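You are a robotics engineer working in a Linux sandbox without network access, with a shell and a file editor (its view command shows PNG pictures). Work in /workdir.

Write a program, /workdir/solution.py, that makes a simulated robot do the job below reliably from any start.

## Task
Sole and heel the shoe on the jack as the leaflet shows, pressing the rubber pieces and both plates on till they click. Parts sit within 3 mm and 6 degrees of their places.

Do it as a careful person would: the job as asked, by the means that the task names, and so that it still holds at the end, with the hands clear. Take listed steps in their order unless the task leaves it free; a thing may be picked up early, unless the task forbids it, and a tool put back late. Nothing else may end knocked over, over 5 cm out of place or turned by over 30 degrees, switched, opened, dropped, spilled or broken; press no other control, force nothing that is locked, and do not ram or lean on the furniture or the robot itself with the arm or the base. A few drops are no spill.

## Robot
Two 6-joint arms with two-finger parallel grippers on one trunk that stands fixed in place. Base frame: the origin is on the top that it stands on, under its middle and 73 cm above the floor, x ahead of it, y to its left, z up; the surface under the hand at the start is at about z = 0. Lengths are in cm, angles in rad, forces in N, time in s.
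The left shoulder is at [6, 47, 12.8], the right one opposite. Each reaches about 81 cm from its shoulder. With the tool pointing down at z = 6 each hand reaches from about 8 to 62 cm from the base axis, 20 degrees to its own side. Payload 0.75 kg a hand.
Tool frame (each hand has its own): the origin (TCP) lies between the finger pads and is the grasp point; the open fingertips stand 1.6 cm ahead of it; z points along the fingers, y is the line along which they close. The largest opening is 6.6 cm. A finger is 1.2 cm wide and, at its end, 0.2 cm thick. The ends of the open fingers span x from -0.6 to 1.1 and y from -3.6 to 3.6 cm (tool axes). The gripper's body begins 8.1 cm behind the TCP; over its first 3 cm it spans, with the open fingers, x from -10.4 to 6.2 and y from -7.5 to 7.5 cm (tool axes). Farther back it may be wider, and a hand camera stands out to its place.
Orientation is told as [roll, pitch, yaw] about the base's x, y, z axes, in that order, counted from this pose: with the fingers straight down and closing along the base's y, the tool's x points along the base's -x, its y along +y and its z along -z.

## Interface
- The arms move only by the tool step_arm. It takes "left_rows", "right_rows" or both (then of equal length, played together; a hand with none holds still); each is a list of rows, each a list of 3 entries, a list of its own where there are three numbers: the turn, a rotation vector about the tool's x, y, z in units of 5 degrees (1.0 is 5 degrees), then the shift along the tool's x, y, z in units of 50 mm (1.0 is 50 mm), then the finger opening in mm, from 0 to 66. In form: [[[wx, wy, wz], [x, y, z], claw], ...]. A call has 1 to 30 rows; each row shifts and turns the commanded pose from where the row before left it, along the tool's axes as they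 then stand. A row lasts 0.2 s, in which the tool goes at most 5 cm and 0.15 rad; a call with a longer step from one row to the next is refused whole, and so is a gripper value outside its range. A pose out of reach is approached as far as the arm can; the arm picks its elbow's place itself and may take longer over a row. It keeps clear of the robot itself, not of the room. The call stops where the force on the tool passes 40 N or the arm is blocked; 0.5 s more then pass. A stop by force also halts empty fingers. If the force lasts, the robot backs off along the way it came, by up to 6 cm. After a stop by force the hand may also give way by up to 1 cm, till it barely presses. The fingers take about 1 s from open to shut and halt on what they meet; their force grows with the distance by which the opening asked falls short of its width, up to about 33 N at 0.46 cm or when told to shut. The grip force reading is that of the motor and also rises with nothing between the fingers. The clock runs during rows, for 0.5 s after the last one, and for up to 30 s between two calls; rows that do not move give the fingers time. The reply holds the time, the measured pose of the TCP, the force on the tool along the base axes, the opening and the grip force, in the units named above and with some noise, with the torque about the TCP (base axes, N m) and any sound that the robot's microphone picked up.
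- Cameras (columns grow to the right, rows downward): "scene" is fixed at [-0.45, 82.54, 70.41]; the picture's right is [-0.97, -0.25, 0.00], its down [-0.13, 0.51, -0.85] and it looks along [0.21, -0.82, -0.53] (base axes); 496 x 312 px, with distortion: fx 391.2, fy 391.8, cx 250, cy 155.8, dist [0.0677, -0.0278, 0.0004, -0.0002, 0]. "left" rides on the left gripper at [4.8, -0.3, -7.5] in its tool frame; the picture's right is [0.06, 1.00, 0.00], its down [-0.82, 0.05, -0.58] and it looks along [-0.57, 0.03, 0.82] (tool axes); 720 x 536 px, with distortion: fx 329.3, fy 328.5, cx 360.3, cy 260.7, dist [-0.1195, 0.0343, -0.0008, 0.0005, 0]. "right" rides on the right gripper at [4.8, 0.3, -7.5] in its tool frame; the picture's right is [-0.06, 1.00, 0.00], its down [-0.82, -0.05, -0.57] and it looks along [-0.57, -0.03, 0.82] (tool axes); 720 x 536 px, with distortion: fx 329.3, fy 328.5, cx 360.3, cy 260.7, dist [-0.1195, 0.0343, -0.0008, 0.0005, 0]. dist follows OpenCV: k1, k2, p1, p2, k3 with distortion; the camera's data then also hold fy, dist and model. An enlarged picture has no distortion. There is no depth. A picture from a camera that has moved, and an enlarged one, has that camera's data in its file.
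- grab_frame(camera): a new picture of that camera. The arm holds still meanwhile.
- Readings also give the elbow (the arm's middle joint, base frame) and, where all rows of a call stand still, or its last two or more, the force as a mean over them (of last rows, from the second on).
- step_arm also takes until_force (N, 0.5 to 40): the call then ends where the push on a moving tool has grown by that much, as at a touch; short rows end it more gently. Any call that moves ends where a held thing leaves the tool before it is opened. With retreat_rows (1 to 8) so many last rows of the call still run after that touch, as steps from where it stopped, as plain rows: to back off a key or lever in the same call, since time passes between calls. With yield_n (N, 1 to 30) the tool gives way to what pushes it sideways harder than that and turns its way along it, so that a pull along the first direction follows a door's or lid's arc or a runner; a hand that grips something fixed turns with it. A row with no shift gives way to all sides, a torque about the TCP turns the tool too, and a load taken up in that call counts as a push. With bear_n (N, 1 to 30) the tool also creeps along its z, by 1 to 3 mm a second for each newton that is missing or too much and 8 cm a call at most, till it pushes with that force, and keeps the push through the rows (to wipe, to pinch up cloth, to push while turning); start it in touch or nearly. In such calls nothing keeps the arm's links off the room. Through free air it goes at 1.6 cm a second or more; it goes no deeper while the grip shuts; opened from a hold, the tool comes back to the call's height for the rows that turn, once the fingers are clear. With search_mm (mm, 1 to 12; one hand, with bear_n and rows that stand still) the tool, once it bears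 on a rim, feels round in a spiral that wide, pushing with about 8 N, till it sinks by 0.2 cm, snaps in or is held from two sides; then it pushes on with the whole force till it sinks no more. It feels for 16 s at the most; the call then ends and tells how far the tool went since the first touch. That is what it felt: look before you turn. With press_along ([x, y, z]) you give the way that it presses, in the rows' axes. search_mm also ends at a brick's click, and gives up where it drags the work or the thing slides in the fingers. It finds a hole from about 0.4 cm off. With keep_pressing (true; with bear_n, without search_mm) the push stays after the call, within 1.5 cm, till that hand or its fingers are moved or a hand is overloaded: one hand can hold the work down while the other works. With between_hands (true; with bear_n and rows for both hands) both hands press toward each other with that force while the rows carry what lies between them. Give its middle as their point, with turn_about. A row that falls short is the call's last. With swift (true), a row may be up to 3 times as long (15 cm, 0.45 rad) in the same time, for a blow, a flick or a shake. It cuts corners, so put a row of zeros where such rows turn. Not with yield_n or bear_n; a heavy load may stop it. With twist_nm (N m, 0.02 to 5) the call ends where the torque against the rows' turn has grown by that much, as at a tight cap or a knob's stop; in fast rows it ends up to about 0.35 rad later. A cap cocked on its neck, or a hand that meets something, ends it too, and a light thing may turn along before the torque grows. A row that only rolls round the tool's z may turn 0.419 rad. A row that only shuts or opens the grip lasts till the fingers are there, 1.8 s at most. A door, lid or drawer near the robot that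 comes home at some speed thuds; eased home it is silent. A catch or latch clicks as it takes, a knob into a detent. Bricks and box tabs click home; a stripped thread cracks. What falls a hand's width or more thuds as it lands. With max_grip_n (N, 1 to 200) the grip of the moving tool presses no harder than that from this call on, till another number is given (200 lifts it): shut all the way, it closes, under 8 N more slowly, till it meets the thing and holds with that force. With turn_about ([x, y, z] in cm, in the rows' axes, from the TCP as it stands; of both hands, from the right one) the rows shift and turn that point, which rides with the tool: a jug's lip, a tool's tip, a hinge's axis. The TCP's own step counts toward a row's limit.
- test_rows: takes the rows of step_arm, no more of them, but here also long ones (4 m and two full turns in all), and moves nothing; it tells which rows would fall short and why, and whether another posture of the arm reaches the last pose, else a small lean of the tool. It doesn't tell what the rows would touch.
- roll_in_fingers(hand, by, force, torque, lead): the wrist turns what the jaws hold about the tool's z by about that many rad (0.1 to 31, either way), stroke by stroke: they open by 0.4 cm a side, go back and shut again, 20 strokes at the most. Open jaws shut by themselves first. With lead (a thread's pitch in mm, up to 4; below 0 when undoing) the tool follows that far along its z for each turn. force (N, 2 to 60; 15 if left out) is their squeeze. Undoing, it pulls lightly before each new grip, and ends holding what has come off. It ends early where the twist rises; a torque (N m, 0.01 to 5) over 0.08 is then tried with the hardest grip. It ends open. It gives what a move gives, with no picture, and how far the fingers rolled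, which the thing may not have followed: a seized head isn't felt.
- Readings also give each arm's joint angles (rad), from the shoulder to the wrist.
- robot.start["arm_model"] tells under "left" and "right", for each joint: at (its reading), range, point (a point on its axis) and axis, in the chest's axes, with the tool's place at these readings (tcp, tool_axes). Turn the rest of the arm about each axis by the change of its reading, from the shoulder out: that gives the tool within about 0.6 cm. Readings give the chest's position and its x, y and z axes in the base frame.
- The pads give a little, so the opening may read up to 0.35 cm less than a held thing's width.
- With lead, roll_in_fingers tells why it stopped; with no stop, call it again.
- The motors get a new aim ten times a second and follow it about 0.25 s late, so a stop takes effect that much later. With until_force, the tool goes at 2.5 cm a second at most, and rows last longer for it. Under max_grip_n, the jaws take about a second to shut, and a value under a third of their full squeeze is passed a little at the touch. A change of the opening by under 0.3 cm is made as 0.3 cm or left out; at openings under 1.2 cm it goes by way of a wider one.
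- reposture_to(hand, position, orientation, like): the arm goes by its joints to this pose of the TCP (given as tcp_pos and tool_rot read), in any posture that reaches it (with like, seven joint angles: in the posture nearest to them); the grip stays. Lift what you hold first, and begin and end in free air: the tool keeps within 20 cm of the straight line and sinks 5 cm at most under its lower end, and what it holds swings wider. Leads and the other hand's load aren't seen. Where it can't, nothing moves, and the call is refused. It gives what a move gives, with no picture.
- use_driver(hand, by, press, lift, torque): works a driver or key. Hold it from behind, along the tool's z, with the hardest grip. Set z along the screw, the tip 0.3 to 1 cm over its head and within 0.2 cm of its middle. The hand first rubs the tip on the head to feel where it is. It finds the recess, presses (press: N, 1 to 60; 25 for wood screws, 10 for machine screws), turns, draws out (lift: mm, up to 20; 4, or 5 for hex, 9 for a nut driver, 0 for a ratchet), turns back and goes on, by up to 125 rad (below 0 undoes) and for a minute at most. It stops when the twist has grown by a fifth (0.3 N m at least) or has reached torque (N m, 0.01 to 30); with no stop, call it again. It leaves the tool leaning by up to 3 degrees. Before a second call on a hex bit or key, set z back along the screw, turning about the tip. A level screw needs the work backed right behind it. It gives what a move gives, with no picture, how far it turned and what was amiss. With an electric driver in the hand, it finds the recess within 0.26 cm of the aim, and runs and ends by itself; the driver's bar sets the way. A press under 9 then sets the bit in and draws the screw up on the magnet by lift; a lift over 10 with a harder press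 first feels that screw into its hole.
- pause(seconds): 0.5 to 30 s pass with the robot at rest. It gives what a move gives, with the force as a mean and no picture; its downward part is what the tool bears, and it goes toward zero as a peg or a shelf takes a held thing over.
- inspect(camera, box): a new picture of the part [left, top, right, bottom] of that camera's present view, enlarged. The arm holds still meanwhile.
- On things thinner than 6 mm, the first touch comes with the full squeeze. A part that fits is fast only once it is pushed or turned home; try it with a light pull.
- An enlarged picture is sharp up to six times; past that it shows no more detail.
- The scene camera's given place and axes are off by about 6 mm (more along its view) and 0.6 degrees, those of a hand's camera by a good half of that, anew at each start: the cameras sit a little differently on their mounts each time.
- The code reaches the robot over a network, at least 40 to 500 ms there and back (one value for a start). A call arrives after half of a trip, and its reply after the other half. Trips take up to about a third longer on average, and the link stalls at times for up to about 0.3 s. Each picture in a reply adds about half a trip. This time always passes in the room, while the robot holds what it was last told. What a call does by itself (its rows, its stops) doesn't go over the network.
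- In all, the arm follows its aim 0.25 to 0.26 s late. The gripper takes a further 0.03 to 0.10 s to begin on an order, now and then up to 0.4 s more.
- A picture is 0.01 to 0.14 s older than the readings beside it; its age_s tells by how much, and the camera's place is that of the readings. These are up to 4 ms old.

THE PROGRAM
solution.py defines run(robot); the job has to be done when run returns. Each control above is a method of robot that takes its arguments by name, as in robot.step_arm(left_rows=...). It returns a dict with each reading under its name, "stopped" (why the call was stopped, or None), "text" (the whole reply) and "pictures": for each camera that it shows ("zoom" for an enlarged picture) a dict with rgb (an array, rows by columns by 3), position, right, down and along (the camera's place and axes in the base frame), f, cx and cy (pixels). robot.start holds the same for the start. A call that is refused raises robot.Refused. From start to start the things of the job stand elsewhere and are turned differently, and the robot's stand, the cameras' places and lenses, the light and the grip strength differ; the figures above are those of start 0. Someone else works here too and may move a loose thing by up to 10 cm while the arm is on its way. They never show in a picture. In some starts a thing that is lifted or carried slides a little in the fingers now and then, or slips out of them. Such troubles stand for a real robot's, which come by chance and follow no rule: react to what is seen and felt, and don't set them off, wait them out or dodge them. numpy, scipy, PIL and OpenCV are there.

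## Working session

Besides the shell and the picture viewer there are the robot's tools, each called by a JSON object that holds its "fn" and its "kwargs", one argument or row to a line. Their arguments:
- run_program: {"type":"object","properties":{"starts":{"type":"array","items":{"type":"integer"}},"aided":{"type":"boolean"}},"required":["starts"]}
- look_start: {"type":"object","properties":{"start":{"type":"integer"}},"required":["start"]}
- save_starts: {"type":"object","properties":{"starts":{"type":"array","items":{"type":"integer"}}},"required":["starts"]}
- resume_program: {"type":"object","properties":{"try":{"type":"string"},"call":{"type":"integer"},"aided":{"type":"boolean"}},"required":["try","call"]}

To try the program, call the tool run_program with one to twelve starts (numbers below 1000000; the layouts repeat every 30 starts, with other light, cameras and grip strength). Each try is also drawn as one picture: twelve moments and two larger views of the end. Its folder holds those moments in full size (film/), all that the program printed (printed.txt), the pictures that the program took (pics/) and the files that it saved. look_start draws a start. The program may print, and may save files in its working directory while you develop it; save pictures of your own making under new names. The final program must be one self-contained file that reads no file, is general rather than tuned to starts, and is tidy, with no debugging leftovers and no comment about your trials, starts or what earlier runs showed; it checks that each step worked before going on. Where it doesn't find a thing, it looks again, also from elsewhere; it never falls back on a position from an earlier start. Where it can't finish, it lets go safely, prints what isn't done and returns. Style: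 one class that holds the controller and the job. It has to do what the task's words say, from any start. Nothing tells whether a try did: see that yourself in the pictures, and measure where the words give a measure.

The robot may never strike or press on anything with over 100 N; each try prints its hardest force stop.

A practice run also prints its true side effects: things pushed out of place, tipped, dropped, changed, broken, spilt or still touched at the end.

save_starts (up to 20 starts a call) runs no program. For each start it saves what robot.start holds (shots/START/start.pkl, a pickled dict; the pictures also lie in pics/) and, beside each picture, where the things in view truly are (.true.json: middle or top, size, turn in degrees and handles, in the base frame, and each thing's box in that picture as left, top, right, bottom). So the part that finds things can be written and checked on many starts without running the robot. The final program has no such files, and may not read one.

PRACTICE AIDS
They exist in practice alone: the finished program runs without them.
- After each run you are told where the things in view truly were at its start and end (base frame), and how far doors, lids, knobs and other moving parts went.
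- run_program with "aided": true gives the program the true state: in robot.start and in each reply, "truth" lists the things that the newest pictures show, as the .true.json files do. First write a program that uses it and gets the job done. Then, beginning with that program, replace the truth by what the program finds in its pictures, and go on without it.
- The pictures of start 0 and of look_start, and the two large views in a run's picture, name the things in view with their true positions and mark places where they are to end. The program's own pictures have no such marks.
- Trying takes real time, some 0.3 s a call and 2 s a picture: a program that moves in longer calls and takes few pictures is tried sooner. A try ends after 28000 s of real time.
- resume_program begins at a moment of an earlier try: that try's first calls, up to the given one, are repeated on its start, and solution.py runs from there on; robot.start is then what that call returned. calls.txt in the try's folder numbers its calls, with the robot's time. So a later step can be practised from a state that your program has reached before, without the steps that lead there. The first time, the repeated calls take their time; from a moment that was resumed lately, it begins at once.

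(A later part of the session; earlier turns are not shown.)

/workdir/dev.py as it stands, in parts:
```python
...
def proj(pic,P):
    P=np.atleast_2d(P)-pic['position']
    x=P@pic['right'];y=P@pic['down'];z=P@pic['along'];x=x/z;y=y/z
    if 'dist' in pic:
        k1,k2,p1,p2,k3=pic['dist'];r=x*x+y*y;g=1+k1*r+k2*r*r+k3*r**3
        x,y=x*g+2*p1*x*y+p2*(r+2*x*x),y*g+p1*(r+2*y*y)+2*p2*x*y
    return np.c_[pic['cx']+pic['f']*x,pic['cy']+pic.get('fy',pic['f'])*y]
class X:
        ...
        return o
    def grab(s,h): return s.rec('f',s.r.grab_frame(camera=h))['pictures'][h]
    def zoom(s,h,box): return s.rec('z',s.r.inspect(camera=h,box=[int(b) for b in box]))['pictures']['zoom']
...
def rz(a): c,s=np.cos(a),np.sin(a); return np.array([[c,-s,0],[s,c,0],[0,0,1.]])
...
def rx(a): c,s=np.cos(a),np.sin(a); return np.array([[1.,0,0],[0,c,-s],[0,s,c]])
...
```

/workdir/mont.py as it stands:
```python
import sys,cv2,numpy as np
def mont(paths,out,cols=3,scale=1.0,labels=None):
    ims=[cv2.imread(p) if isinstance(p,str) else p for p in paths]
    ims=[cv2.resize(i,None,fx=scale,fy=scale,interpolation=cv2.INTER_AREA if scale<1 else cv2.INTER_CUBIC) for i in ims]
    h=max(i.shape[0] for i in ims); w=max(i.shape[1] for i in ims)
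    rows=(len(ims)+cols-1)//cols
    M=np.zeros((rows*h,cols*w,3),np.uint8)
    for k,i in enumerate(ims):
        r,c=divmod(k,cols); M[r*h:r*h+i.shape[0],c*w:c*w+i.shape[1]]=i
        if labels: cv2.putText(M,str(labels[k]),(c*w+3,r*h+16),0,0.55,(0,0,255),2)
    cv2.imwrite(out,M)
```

{"fn": "run_program", "kwargs": {
  "starts": [0]
}}

```text
start 0: the program ran to its end; ended at 44 s after 35 calls; force stops 0; side effects: none; picture: runs/008_start0/film.png
truly, at the start (base frame, cm): steel shank middle [40.0, 4.9, 0.3], turned -137.0 degrees; cork filler middle [28.2, 26.1, 2.0], turned -73.0 degrees; leather outsole middle [12.9, 15.5, 1.2], turned 155.0 degrees; brown heel lift middle [25.0, -25.0, 2.1], turned -101.0 degrees; tan heel lift middle [34.2, -26.8, 2.1], turned -101.0 degrees; brown heel lift middle [32.4, -35.8, 2.1], turned -101.0 degrees; tan heel lift middle [23.2, -34.0, 2.1], turned -101.0 degrees; rubber heel piece middle [21.4, -43.0, 2.1], turned -101.0 degrees; brass heel plate middle [31.1, -42.3, 1.8], turned -101.0 degrees; steel toe plate middle [30.1, -47.9, 2.0], turned -101.0 degrees; rubber grip pad middle [30.9, 17.3, 1.8], turned -73.0 degrees; lasted shoe middle [27.5, -6.0, 10.3], turned -90.0 degrees; heel parts board middle [27.7, -35.1, 0.9], turned -101.0 degrees; leaflet middle [57.0, -24.6, 13.3], turned -93.0 degrees; sole parts board middle [22.0, 25.8, 1.8], turned -73.0 degrees
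truly, at the end (base frame, cm): steel shank middle [40.0, 4.9, 0.3], turned -137.0 degrees; cork filler middle [28.2, 26.1, 2.0], turned -73.0 degrees; leather outsole middle [12.9, 15.5, 1.2], turned 155.0 degrees; brown heel lift middle [25.0, -25.0, 2.1], turned -101.0 degrees; tan heel lift middle [34.2, -26.8, 2.1], turned -101.0 degrees; brown heel lift middle [32.4, -35.8, 2.1], turned -101.0 degrees; tan heel lift middle [23.2, -34.0, 2.1], turned -101.0 degrees; rubber heel piece middle [21.4, -43.0, 2.1], turned -101.0 degrees; brass heel plate middle [31.1, -42.3, 1.8], turned -101.0 degrees; steel toe plate middle [30.1, -47.9, 2.0], turned -101.0 degrees; rubber grip pad middle [30.9, 17.3, 1.8], turned -73.0 degrees; heel parts board middle [27.7, -35.1, 0.9], turned -101.0 degrees; sole parts board middle [22.0, 25.8, 1.8], turned -73.0 degrees; leaflet middle [57.0, -24.6, 13.3], turned -93.0 degrees; lasted shoe middle [27.5, -6.0, 10.3], turned -90.0 degrees
no ik [27.528 -6.122 32.558] None
1 right 1.5 None [20.494 -6.122 31.143] dq [-5.707  3.536 11.64  10.386  5.72  -7.578]
4 right 4.3 None [14.566 -6.122 27.101] dq [-5.308 35.885 -3.295 13.873  1.05  -6.279]
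7 right 7.4 None [23.187 -9.099 31.759] dq [ 5.371 34.796 14.46  -5.619  4.202  7.147]
10 right 10.7 None [27.77  -5.681 30.592] dq [  2.592  -1.182  22.801  -1.201 -11.673   9.985]
13 right 14.4 None [ 24.957 -12.917  28.811] dq [ 3.434 33.279 -6.73  -5.065 11.189  0.102]
16 right 17.7 None [29.092 -9.186 32.203] dq [ 1.265  3.35  13.965 -3.721 -2.873  4.056]
no ik [30.895 -7.078 32.203] None
19 right 21.8 None [30.715 -7.521 28.193] dq [ 1.55   3.782 12.921 -3.091 -1.866 -6.908]
no ik [27.895  0.141 29.374] None
22 right 25.6 None [13.647 -8.946 22.151] dq [-3.247 33.019 -3.669 10.55   1.417 -3.354]
25 right 29.8 None [ 30. -40.  28.] dq [ 3.505 25.331 12.389 -4.06  -2.099  4.686]
no ik [25.725 -5.878 32.47 ] None
26 left 32.4 None [17.817 -2.877 29.419] dq [-2.669  7.865  8.681  5.994 10.136 -3.219]
no ik [25.107 -3.361 32.203] None
no ik [27.156 -3.208 30.349] None
29 left 35.8 None [24.511  5.221 28.329] dq [ 5.149 34.984 -5.149 -7.913  8.455  5.174]
32 left 39.7 None [15.137  0.909 22.151] dq [-3.776  1.726 -3.303 15.346 -4.821 -7.809]
no ik [30.723 -1.779 31.759] None
35 left 43.6 None [30. 40. 28.] dq [ 4.769 21.03  14.963 -4.215 -7.663  2.011]
63.096620082855225
```

```bash
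cd /workdir; python3 -c "
import cv2,glob
from mont import *
fs=sorted(glob.glob('runs/008_start0/pics/*zoom.png'))
mont(fs,'v/a.png',4,0.66,list(range(20)))
"
```

```text
(no output)
```

View /workdir/v/a.png

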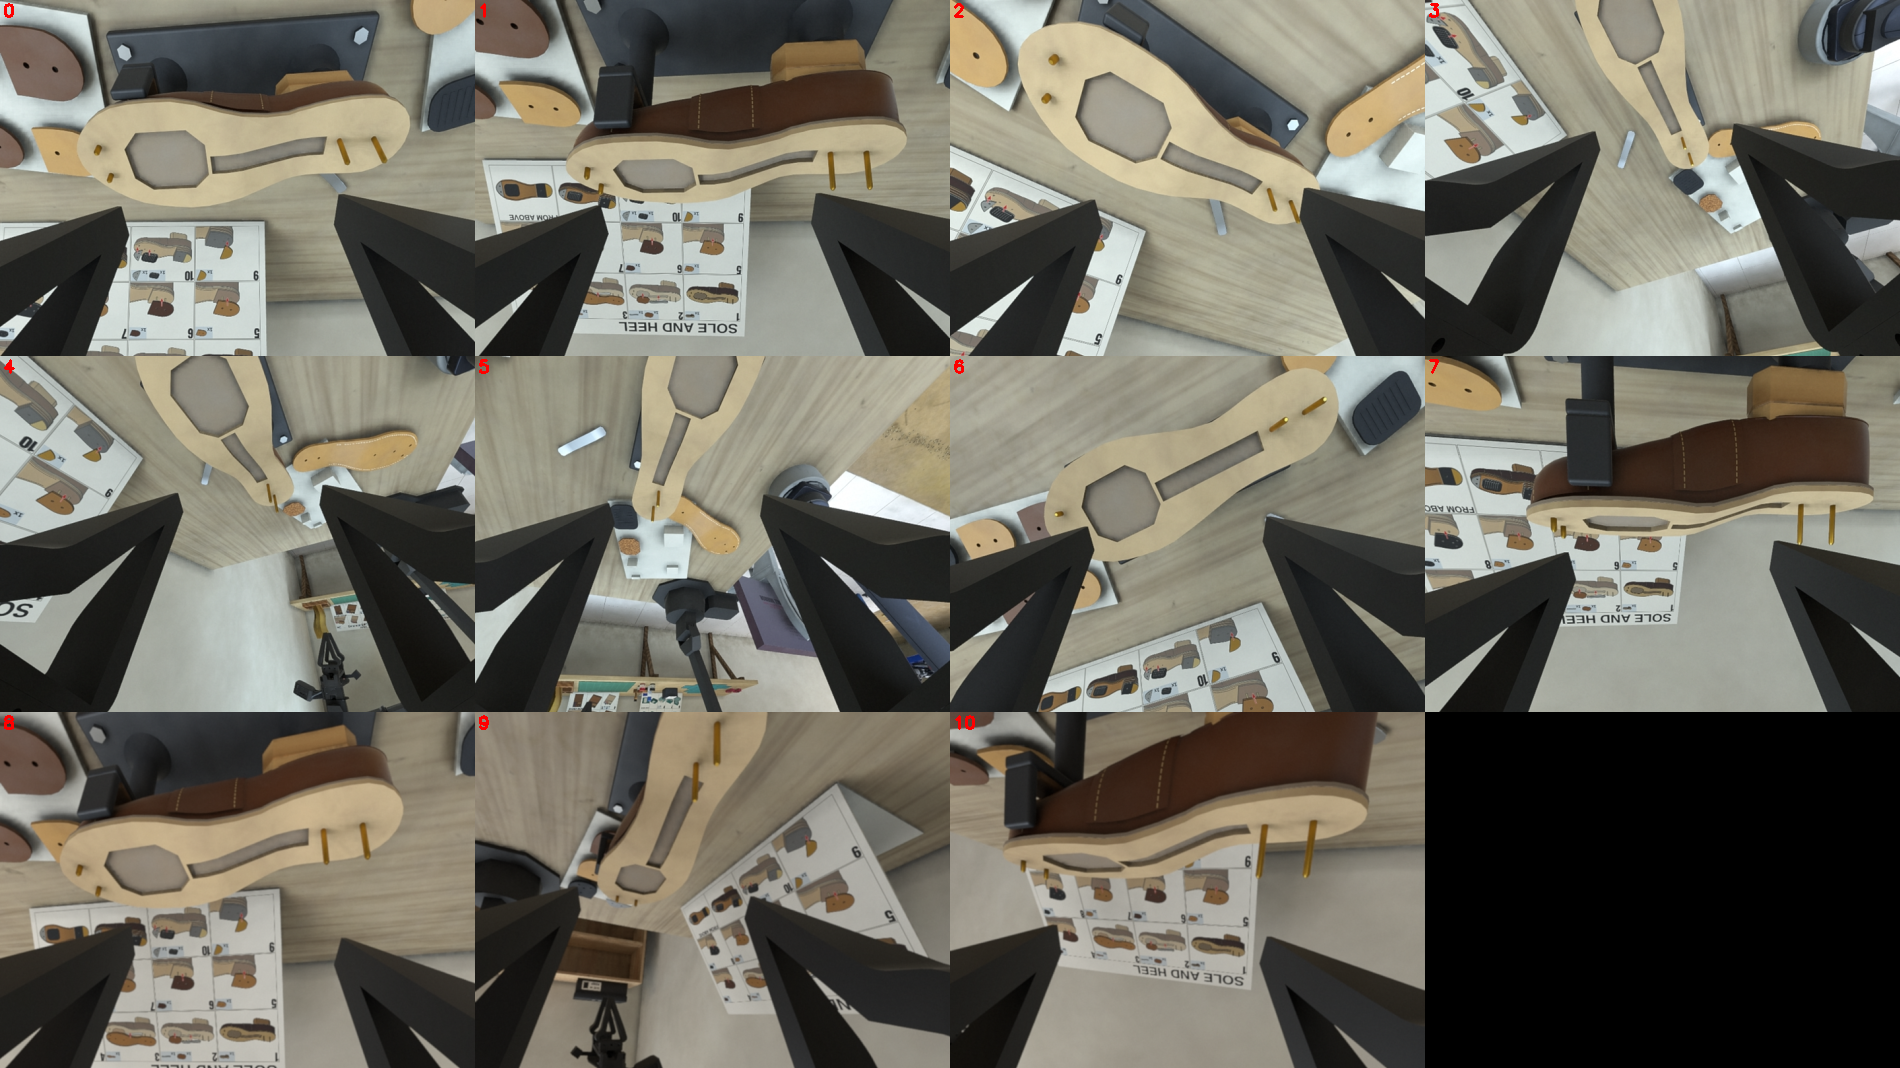

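```bash
cd /workdir; cat > vis.py <<'E'
from dev import *
from mont import mont
import glob
def load(run): return pickle.load(open(glob.glob(f'/workdir/runs/{run:03d}_*/log.pkl')[0],'rb'))
def pics(run): return [list(o['pictures'].values())[0] for t,o in load(run)[1:] if o.get('pictures')]
def T_(R=np.eye(3),p=(0,0,0)):
    T=np.eye(4);T[:3,:3]=R;T[:3,3]=p;return T
def ap(T,P): return np.asarray(P)@T[:3,:3].T+T[:3,3]
def camT(pic):
    u,_,v=np.linalg.svd(np.c_[pic['right'],pic['down'],pic['along']]); return T_(u@v,pic['position'])
def setcam(pic,T):
    q=dict(pic);q.update(right=T[:3,0],down=T[:3,1],along=T[:3,2],position=T[:3,3]);return q
def rect(pic,T,x0,x1,y0,y1,s=40,z=0,grid=1):
    xs=np.arange(x0,x1,1/s);ys=np.arange(y1,y0,-1/s);X,Y=np.meshgrid(xs,ys)
    Z=z(X) if callable(z) else X*0+z
    u=proj(pic,ap(T,np.c_[X.ravel(),Y.ravel(),Z.ravel()])).reshape(*X.shape,2).astype(np.float32)
    im=cv2.remap(pic['rgb'][...,::-1].copy(),u[...,0],u[...,1],cv2.INTER_CUBIC)
    if grid:
        for x in np.arange(np.ceil(x0),x1,grid):
            for y in np.arange(np.ceil(y0),y1,grid):
                cv2.circle(im,(int((x-x0)*s),int((y1-y)*s)),1,(255,0,0),-1)
            cv2.putText(im,'%g'%x,(int((x-x0)*s)-5,12),0,.4,(0,0,255))
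        for y in np.arange(np.ceil(y0),y1,grid): cv2.putText(im,'%g'%y,(0,int((y1-y)*s)+4),0,.4,(0,0,255))
    return im
E
python3 -c "
from vis import *
P=pics(8); T=T_(rz(-np.pi/2),[27.5,-6,0])
zf=lambda X:np.interp(X,[-5,2],[13,14.7])
a=[rect(P[i],T,-15,15,-6.5,6.5,30,zf) for i in (0,2,6,8)]
Ts=T@T_(rx(np.pi/2))
a+=[rect(P[i],Ts,-15,15,9,20,30,0) for i in (7,10)]
mont(a,'v/a.png',2)
"
```

```text
(no output)
```

View /workdir/v/a.png

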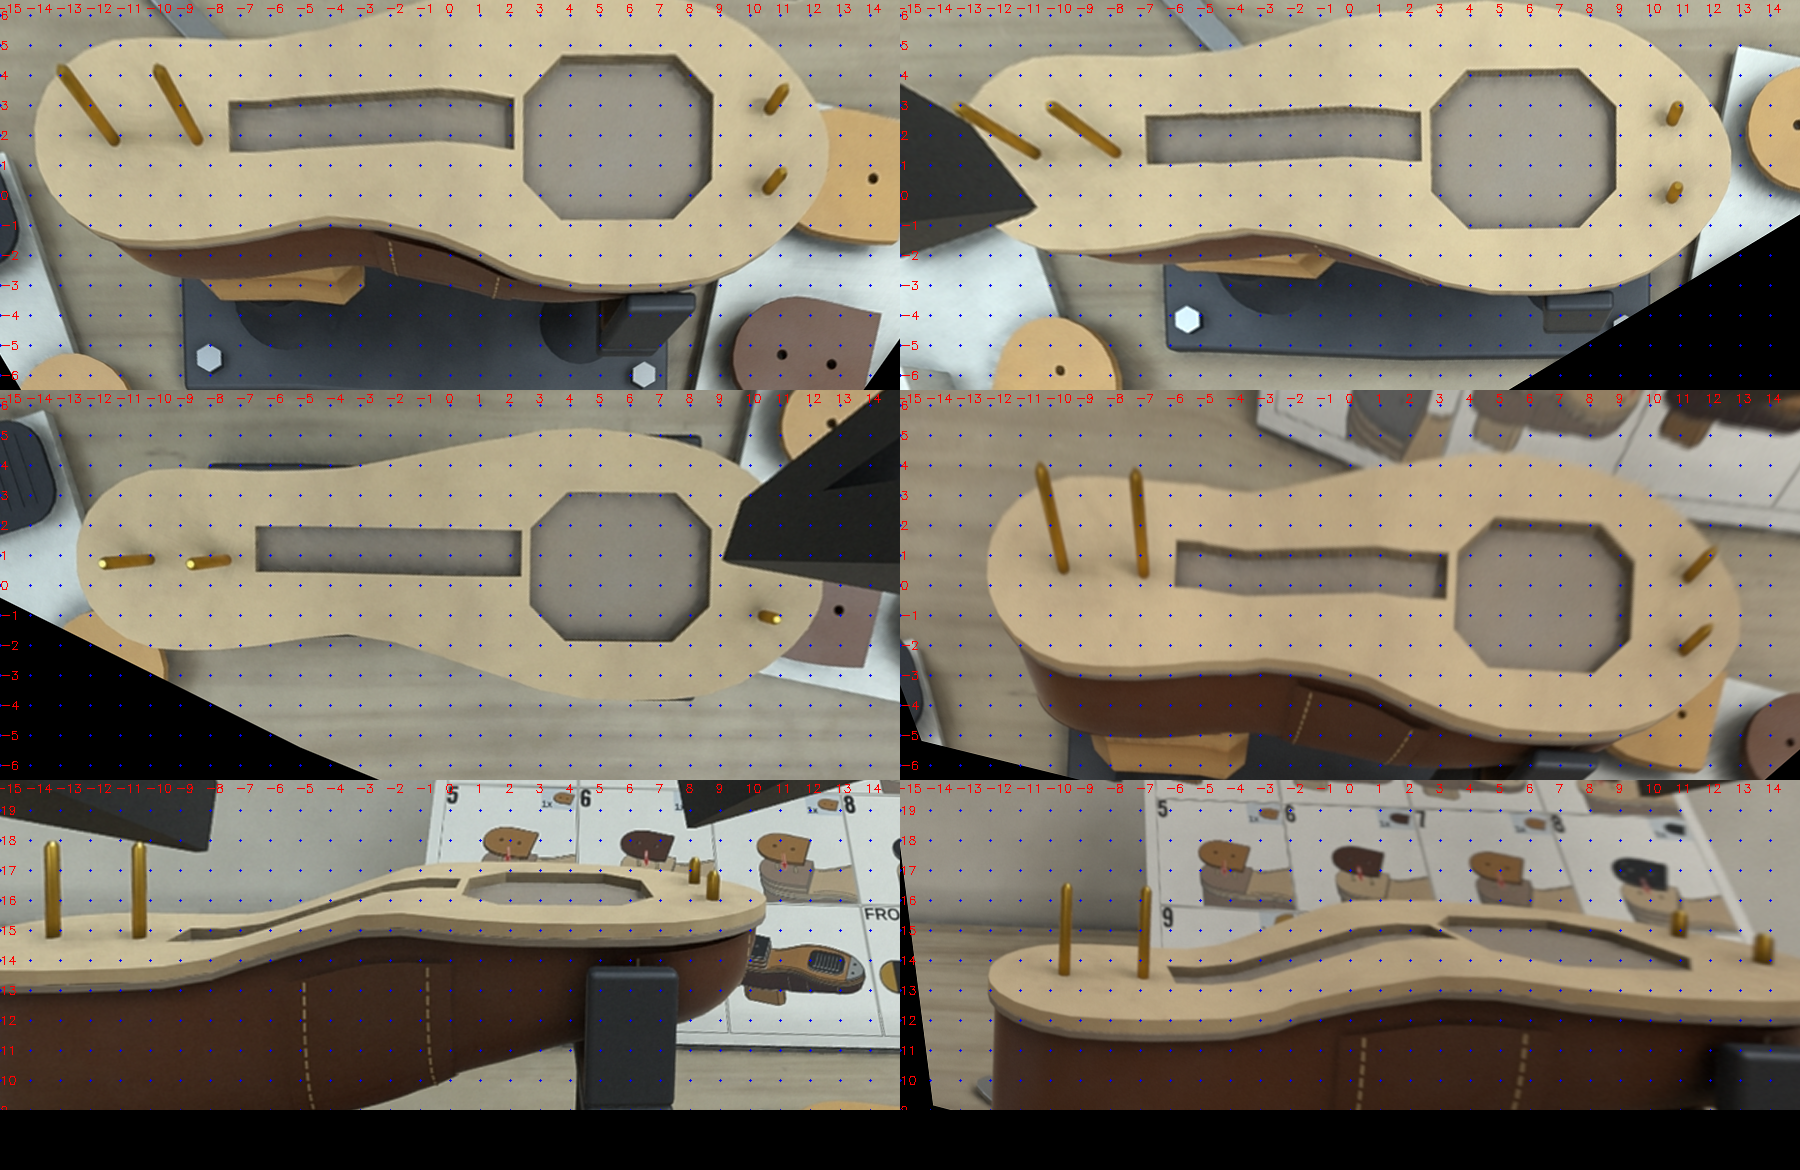

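```bash
cd /workdir; cat > ba0.py <<'E'
from vis import *
from scipy.optimize import least_squares
P=pics(8); T=T_(rz(-np.pi/2),[27.5,-6,0]); Ts=T@T_(rx(np.pi/2))
zf=lambda X:np.interp(X,[-5,2],[13,14.7])
N=None
obs={0:(0,0,[(524,97),(561,56),(680,55),(713,93),(712,178),(675,218),(558,219),(523,179),(229,102),(514,97),(513,149),(230,152),(116,141),(198,141),(62,68),(158,68),(770,108),(785,87),(768,190),(782,172)]),
2:(900,0,[(1431,108),(1468,71),(1579,69),(1616,106),(1616,190),(1579,227),(1469,228),(1431,190),(1147,115),(1421,112),(1421,160),(1147,164),(1036,155),(1116,153),(960,108),(1051,105),(1673,119),(1678,105),(1673,197),(1677,185)]),
6:(0,390,[(531,528),(567,493),(676,493),(711,529),(709,606),(673,641),(565,640),(530,605),(256,526),(521,531),(521,576),(256,571),(149,560),(227,561),(104,564),(191,565),N,N,(764,616),(777,619)]),
8:(900,390,[(1457,552),(1493,517),(1601,524),(1634,562),(1631,637),(1595,673),(1488,667),(1454,628),(1176,541),(1448,552),(1446,598),(1175,585),(1063,569),(1143,573),(1040,465),(1135,472),(1689,578),(1714,549),(1686,651),(1710,626)]),
7:(0,780,[N]*8+[(192,929),(460,878),(459,891),(168,941),(53,936),(139,936),(53,843),(139,843),(695,881),(695,858),(713,897),(713,871)]),
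10:(900,780,[N]*8+[(1168,967),N,N,(1175,980),(1065,974),(1143,976),(1066,885),(1146,887),(1680,934),(1680,911),(1765,960),(1765,935)])}
U={}
for v,(ox,oy,pts) in obs.items():
    U[v]={}
    for k,p in enumerate(pts):
        if p is None: continue
        x=(p[0]-ox)/30-15
        if v in(7,10): W=ap(Ts,[x,20-(p[1]-oy)/30,0])
        else: W=ap(T,[x,6.5-(p[1]-oy)/30,zf(x)])
        U[v][k]=proj(P[v],W)[0]
def model(m):
    a,b,w,c,s0,s1,sw,zh,pa,pb,ph,tx,ty,th,zf_=m
    return np.array([(a,w-c,zf_),(a+c,w,zf_),(b-c,w,zf_),(b,w-c,zf_),(b,c-w,zf_),(b-c,-w,zf_),(a+c,-w,zf_),(a,c-w,zf_),(s0,sw,zh),(s1,sw,zf_),(s1,-sw,zf_),(s0,-sw,zh),(pa,0,zh),(pb,0,zh),(pa,0,ph),(pb,0,ph),(tx,ty,zf_),(tx,ty,th),(tx,-ty,zf_),(tx,-ty,th)])
m0=np.array([2.8,8.8,2.5,1.2,-6.5,2.4,.8,13.2,-10.1,-7.5,16.3,10.6,1.3,15.6,14.8])
def cam(v,d):
    C=camT(P[v]); return setcam(P[v],T_(Rot.from_rotvec(d[:3]).as_matrix()@C[:3,:3],C[:3,3]+d[3:]))
def res(z):
    M=ap(T,model(z[:15]));r=[(z[10]-16.3)*100,(z[1]-z[0]-6)*100,(z[0]-2.8)*100]
    for i,v in enumerate(U):
        c=cam(v,z[15+6*i:21+6*i]);k=list(U[v]); r+=list((proj(c,M[k])-np.array([U[v][j] for j in k])).ravel())
    return np.array(r)
s=least_squares(res,np.r_[m0,np.zeros(36)],loss='soft_l1')
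print(s.x[:15],np.std(s.fun))
for i,v in enumerate(U):
    d=s.x[15+6*i:21+6*i]; C=camT(P[v]); print(v,np.degrees(d[:3]),np.degrees(C[:3,:3].T@d[:3]),d[3:])
pickle.dump({v:cam(v,s.x[15+6*i:21+6*i]) for i,v in enumerate(U)},open('cams8.pkl','wb'))
C=pickle.load(open('cams8.pkl','rb'))
zf=lambda X:np.interp(X,[-5,1],[s.x[7],s.x[14]])
mont([rect(C[6],T,-13,13,-5,5,60,zf),rect(C[7],Ts@T_(p=[0,0,.8]),-13,13,11,17,60,0,.5)],'v/a.png',1)
E
python3 ba0.py
```

```text
[  2.8     8.8     2.447   1.173  -6.489   2.42    0.693  13.334 -10.216  -7.573  16.3    10.769   1.278  15.931  15.214] 2.4019849584631308
0 [-0.856  5.146 -0.019] [ 5.094 -0.642 -0.919] [ 0.733 -0.169  0.721]
2 [-2.053  7.738 -0.58 ] [7.7   1.059 2.004] [1.554 0.868 1.613]
6 [1.773 5.321 0.644] [ 5.541 -0.367 -1.014] [ 1.329 -0.798  0.557]
8 [-1.149  0.554  3.142] [ 0.223  2.478 -2.304] [-0.079  0.073  0.44 ]
7 [-2.014  3.894 -5.612] [ 4.063 -5.459 -2.1  ] [0.027 0.234 0.272]
10 [-1.47   0.551  3.871] [-0.377  4.027 -1.044] [-0.694 -0.485  0.126]
```

View /workdir/v/a.png

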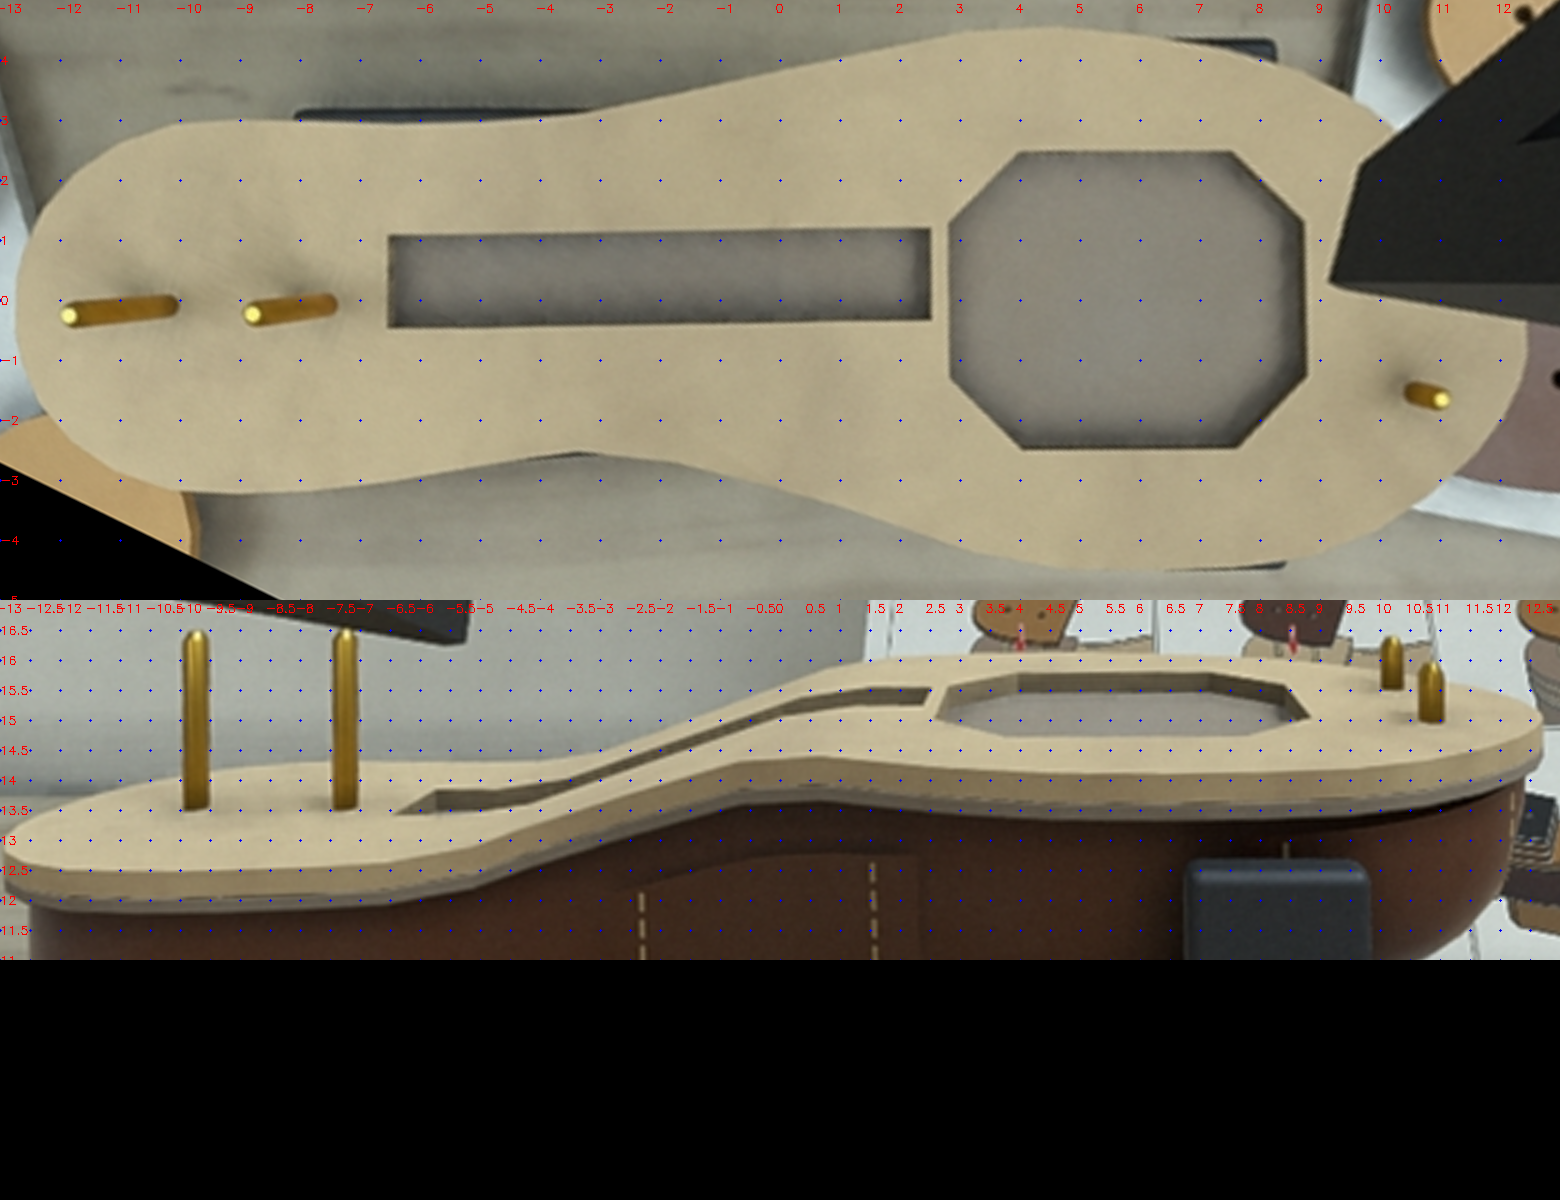

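```bash
cd /workdir; cat > edge.py <<'E'
from vis import *
from scipy.optimize import least_squares
from scipy.ndimage import gaussian_filter1d
import scipy.sparse as sp
def prep(pic):
    if 'lab' not in pic:
        pic['lab']=cv2.GaussianBlur(pic['rgb'].astype(np.float32),(0,0),.6)
    return pic['lab']
def profile(pic,u,n,rng,wid=1.):
    img=prep(pic); s=np.arange(-rng-2,rng+2.01,.5); t=np.c_[-n[:,1],n[:,0]]
    out=0
    for k in (-wid,0,wid):
        q=(u[:,None]+s[None,:,None]*n[:,None]+k*t[:,None]-PIX).astype(np.float32)
        out=out+cv2.remap(img,q[...,0],q[...,1],cv2.INTER_LINEAR,borderMode=cv2.BORDER_REPLICATE)/3
    return s,out
PIX=0.0
def find(pic,u,n,rng,thr=3.):
    s,pr=profile(pic,u,n,rng)
    g=np.linalg.norm(gaussian_filter1d(pr,1.2,axis=1,order=1),axis=2)*2
    pk=np.zeros_like(g,bool); pk[:,1:-1]=(g[:,1:-1]>g[:,:-2])&(g[:,1:-1]>=g[:,2:])&(g[:,1:-1]>thr)
    sc=np.where(pk&(abs(s)<=rng),np.sqrt(g)*np.exp(-.5*(s/(rng*.6))**2),0); k=sc.argmax(1).clip(1,len(s)-2); i=np.arange(len(u))
    a,b,c=g[i,k-1],g[i,k],g[i,k+1]
    d=s[k]+.25*(a-c)/np.minimum(a-2*b+c,-1e-6)
    H,W=pic['rgb'].shape[:2]
    good=(sc.max(1)>0)&(u[:,0]>4)&(u[:,0]<W-5)&(u[:,1]>4)&(u[:,1]<H-5)
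    dark=(pr.max(2).min(1)<50)
    return d,good,b,dark
def pert(C,d): return T_(Rot.from_rotvec(d[:3]).as_matrix()@C[:3,:3],C[:3,3]+d[3:])
def bundle(views,model,m,prior,rngs=(8,6,4,3,2,2),nodark=True,free=True,camprior=None):
    """views: pics with poses in the object frame. model(m,campos)-> P, tangent, visible"""
    m=np.array(m,float)
    for rng in rngs:
        Js=[];rs=[];nm=len(m);nv=len(views);st=[]
        for i,v in enumerate(views):
            P,Tn,vis=model(m,v['position']); u=proj(v,P); t=proj(v,P+.01*Tn)-u; tl=np.linalg.norm(t,axis=1); t/=tl[:,None]+1e-9
            n=np.c_[t[:,1],-t[:,0]]; vis=vis&((P-v['position'])@v['along']>1)
            d,good,stg,dark=find(v,np.clip(u,-50,800),n,rng); good&=vis
            if nodark: good&=~dark
            w=good/(1+(d/(rng*.3))**2); w=np.sqrt(w)
            J=np.zeros((len(u),nm+6*nv))
            if free:
              for k in range(nm):
                mm=m.copy();mm[k]+=1e-4; J[:,k]=((proj(v,model(mm,v['position'])[0])-u)*n).sum(1)/1e-4
            C=camT(v)
            for k in range(6):
                e=np.zeros(6);e[k]=1e-5; J[:,nm+6*i+k]=((proj(setcam(v,pert(C,e)),P)-u)*n).sum(1)/1e-5
            Js.append((J*w[:,None])[good]);rs.append((d*w)[good]);st.append((int(good.sum()),round(float(np.median(abs(d[good]))),2)))
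        r0=prior(m);J=np.zeros((len(r0),nm+6*nv))
        for k in range(nm):
            mm=m.copy();mm[k]+=1e-4;J[:,k]=(prior(mm)-r0)/1e-4
        if free: Js.append(J);rs.append(-r0)
        J=np.vstack(Js);r=np.concatenate(rs)
        dz=np.linalg.solve(J.T@J+1e-1*np.eye(J.shape[1]),J.T@r)
        m+=dz[:nm]
        for i,v in enumerate(views): views[i]=setcam(v,pert(camT(v),dz[nm+6*i:nm+6*i+6]))
        print(rng,st)
    return m
def draw(v,P,col=(0,0,255),im=None,s=1):
    if im is None: im=cv2.resize(v['rgb'][...,::-1],None,fx=s,fy=s,interpolation=cv2.INTER_CUBIC)
    for p in np.clip((proj(v,P)+.5-PIX)*s-.5,-99,9999): cv2.circle(im,(int(p[0]*16),int(p[1]*16)),12,col,-1,cv2.LINE_AA,4)
    return im
def poly(V,counts,closed=True):
    V=np.asarray(V,float);P=[];Tn=[]
    for i in range(len(V)-(not closed)):
        a,b=V[i],V[(i+1)%len(V)];n=counts[i] if np.ndim(counts) else counts
        f=(np.arange(n)+.5)/n; P.append(a+f[:,None]*(b-a));Tn.append(np.tile((b-a)/np.linalg.norm(b-a),(n,1)))
    return np.vstack(P),np.vstack(Tn)
def drape(P,Tn,zf):
    z=zf(P[:,0]);dz=(zf(P[:,0]+.01*Tn[:,0])-z)/.01
    return np.c_[P,z],np.c_[Tn,dz]
def resample(V,n):
    V=np.vstack([V,V[:1]]);s=np.r_[0,np.cumsum(np.linalg.norm(np.diff(V,axis=0),axis=1))];t=np.linspace(0,s[-1],n,endpoint=False)
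    return np.c_[np.interp(t,s,V[:,0]),np.interp(t,s,V[:,1])]
def normals(V):
    t=np.roll(V,-1,0)-np.roll(V,1,0);t/=np.linalg.norm(t,axis=1)[:,None];return np.c_[t[:,1],-t[:,0]]
def pin(c,r,z0,z1,cam,n=6):
    d=np.array(c)-cam[:2];L=np.linalg.norm(d);d/=L;s=np.array([-d[1],d[0]])
    z=np.linspace(z0,z1,n);P=[np.c_[np.tile(c+k*r*s,(n,1)),z] for k in(-1,1)]
    return np.vstack(P),np.tile([0,0,1.],(2*n,1)),np.full(2*n,L>.25*(cam[2]-z1))
def circ(c,r,z,n=12):
    a=np.arange(n)*2*np.pi/n;return np.c_[c[0]+r*np.cos(a),c[1]+r*np.sin(a),np.full(n,z)],np.c_[-np.sin(a),np.cos(a),0*a]
E
cat > ba1.py <<'E'
from edge import *
T=T_(rz(-np.pi/2),[27.5,-6,0])
C=pickle.load(open('cams8.pkl','rb'))
views=[setcam(v,np.linalg.inv(T)@camT(v)) for v in C.values()]
px=[(15,320),(22,370),(50,430),(100,470),(160,488),(240,493),(360,487),(480,468),(580,452),(680,462),(780,490),(900,525),(980,552),(1080,567),(1180,568),(1280,560),(1350,543),(1420,510),(1480,460),(1515,405),(1527,350),(1515,290),(1470,200),(1390,125),(1300,70),(1200,42),(1060,27),(960,33),(840,57),(720,87),(580,113),(440,124),(300,121),(200,121),(140,135),(70,180),(25,250)]
V0=resample(np.array([(x/60-13,5-y/60) for x,y in px]),120);N0=normals(V0)
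KX=np.arange(-7,3.01,.5)
z0=np.interp(KX,[-5.5,-4,0,1.5],[13.35,13.6,15,15.2])
m0=np.r_[2.8,8.8,2.47,1.17,0, -6.5,2.45,.78,.36,.45, -10.2,0,-7.57,0,.2,16.3, 10.7,1.2,10.7,-1.4,.2,16.0, z0,np.zeros(120)]
def model(m,cam):
    a,b,w,c,oy,s0,s1,sw,y0,y1,ax,ay,bx,by,r,ph,t1x,t1y,t2x,t2y,r2,th=m[:22]
    zf=lambda x:np.interp(x,KX,m[22:22+len(KX)])
    out=[]
    out.append(drape(*poly(V0+N0*m[-120:,None],2),zf))
    out.append(drape(*poly(np.array([(a,w-c),(a+c,w),(b-c,w),(b,w-c),(b,c-w),(b-c,-w),(a+c,-w),(a,c-w)])+[0,oy],[6,12,6,10,6,12,6,10]),zf))
    out.append(drape(*poly([(s0,y0+sw),(s1,y1+sw),(s1,y1-sw),(s0,y0-sw)],[36,6,36,6]),zf))
    out=[(P,Tn,np.ones(len(P),bool)) for P,Tn in out]
    out+=[pin([ax,ay],r,zf(-10)+.2,ph-.4,cam,10),pin([bx,by],r,zf(-10)+.2,ph-.4,cam,10),pin([t1x,t1y],r2,zf(10)+.15,zf(10)+.5,cam,4),pin([t2x,t2y],r2,zf(10)+.15,zf(10)+.5,cam,4)]
    return [np.concatenate(k) for k in zip(*out)]
def prior(m):
    V=V0+N0*m[-120:,None]; z=m[22:22+len(KX)]
    return np.r_[(V[:,0].min()+12.5)*300,(V[:,0].max()-12.5)*300,(V[:,1].min()+V[:,1].max())*300,(m[11]-m[13])*1000,(z[0]-13.35)*300,(z[1]-z[0])*100,(z[-1]-z[-2])*100,np.diff(z,2)*10,np.diff(m[-120:],2)*3]
if __name__=='__main__':
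    m=bundle(views,model,m0,prior,(10,10,8,6,5,4,3,3,2,2))
    print(m[:22],m[22:22+len(KX)]); V=V0+N0*m[-120:,None]; print(V.min(0),V.max(0))
    pickle.dump((m,views),open('ba1.pkl','wb'))
    mont([draw(v,model(m,v['position'])[0]) for v in views],'v/a.png',3,.9)
    for (k,v0),v in zip(C.items(),views):
        A=camT(pics(8)[k]);B=T@camT(v); print(k,np.degrees(Rot.from_matrix(A[:3,:3].T@B[:3,:3]).as_rotvec()),B[:3,3]-A[:3,3])
E
python3 ba1.py
```

```text
10 [(415, 0.92), (417, 1.78), (409, 0.5), (437, 0.59), (448, 1.38), (447, 1.58)]
10 [(417, 0.13), (422, 0.65), (409, 0.16), (429, 0.12), (448, 0.24), (447, 0.23)]
8 [(419, 0.08), (422, 0.08), (411, 0.11), (448, 0.11), (448, 0.11), (446, 0.15)]
6 [(420, 0.07), (425, 0.08), (412, 0.1), (447, 0.1), (447, 0.11), (446, 0.15)]
5 [(440, 0.07), (426, 0.07), (411, 0.1), (447, 0.08), (447, 0.11), (446, 0.14)]
4 [(447, 0.07), (426, 0.06), (411, 0.1), (447, 0.08), (447, 0.1), (444, 0.15)]
3 [(448, 0.07), (430, 0.06), (411, 0.09), (446, 0.07), (446, 0.1), (446, 0.15)]
3 [(448, 0.06), (430, 0.06), (411, 0.09), (446, 0.08), (445, 0.1), (445, 0.14)]
2 [(448, 0.06), (431, 0.07), (411, 0.08), (444, 0.08), (443, 0.09), (442, 0.13)]
2 [(448, 0.06), (431, 0.06), (411, 0.08), (444, 0.08), (443, 0.09), (442, 0.14)]
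[ 2.908  8.835  2.466  1.192 -0.061 -6.355  2.622  0.769  0.386  0.385 -9.995  0.008 -7.368  0.008  0.187 16.3   10.602  0.748 10.61  -1.633  0.191 16.   ] [13.35  13.35  13.352 13.349 13.385 13.456 13.535 13.696 13.867 14.039 14.209 14.38  14.551 14.72  14.892 15.013 15.084 15.152 15.158 15.155 15.157]
[-12.5    -4.506] [12.5    4.506]
0 [ 3.593 -0.429  0.059] [ 0.307 -0.554  0.088]
2 [2.551 1.177 2.117] [ 0.114 -0.284  0.166]
6 [ 3.716  0.139 -0.365] [ 0.552 -0.864  0.426]
8 [ 0.453  1.915 -1.803] [0.132 0.032 0.382]
7 [ 3.07  -3.294 -1.271] [ 0.57  -0.91  -0.223]
10 [ 0.266  1.886 -1.904] [0.107 0.119 0.248]
```

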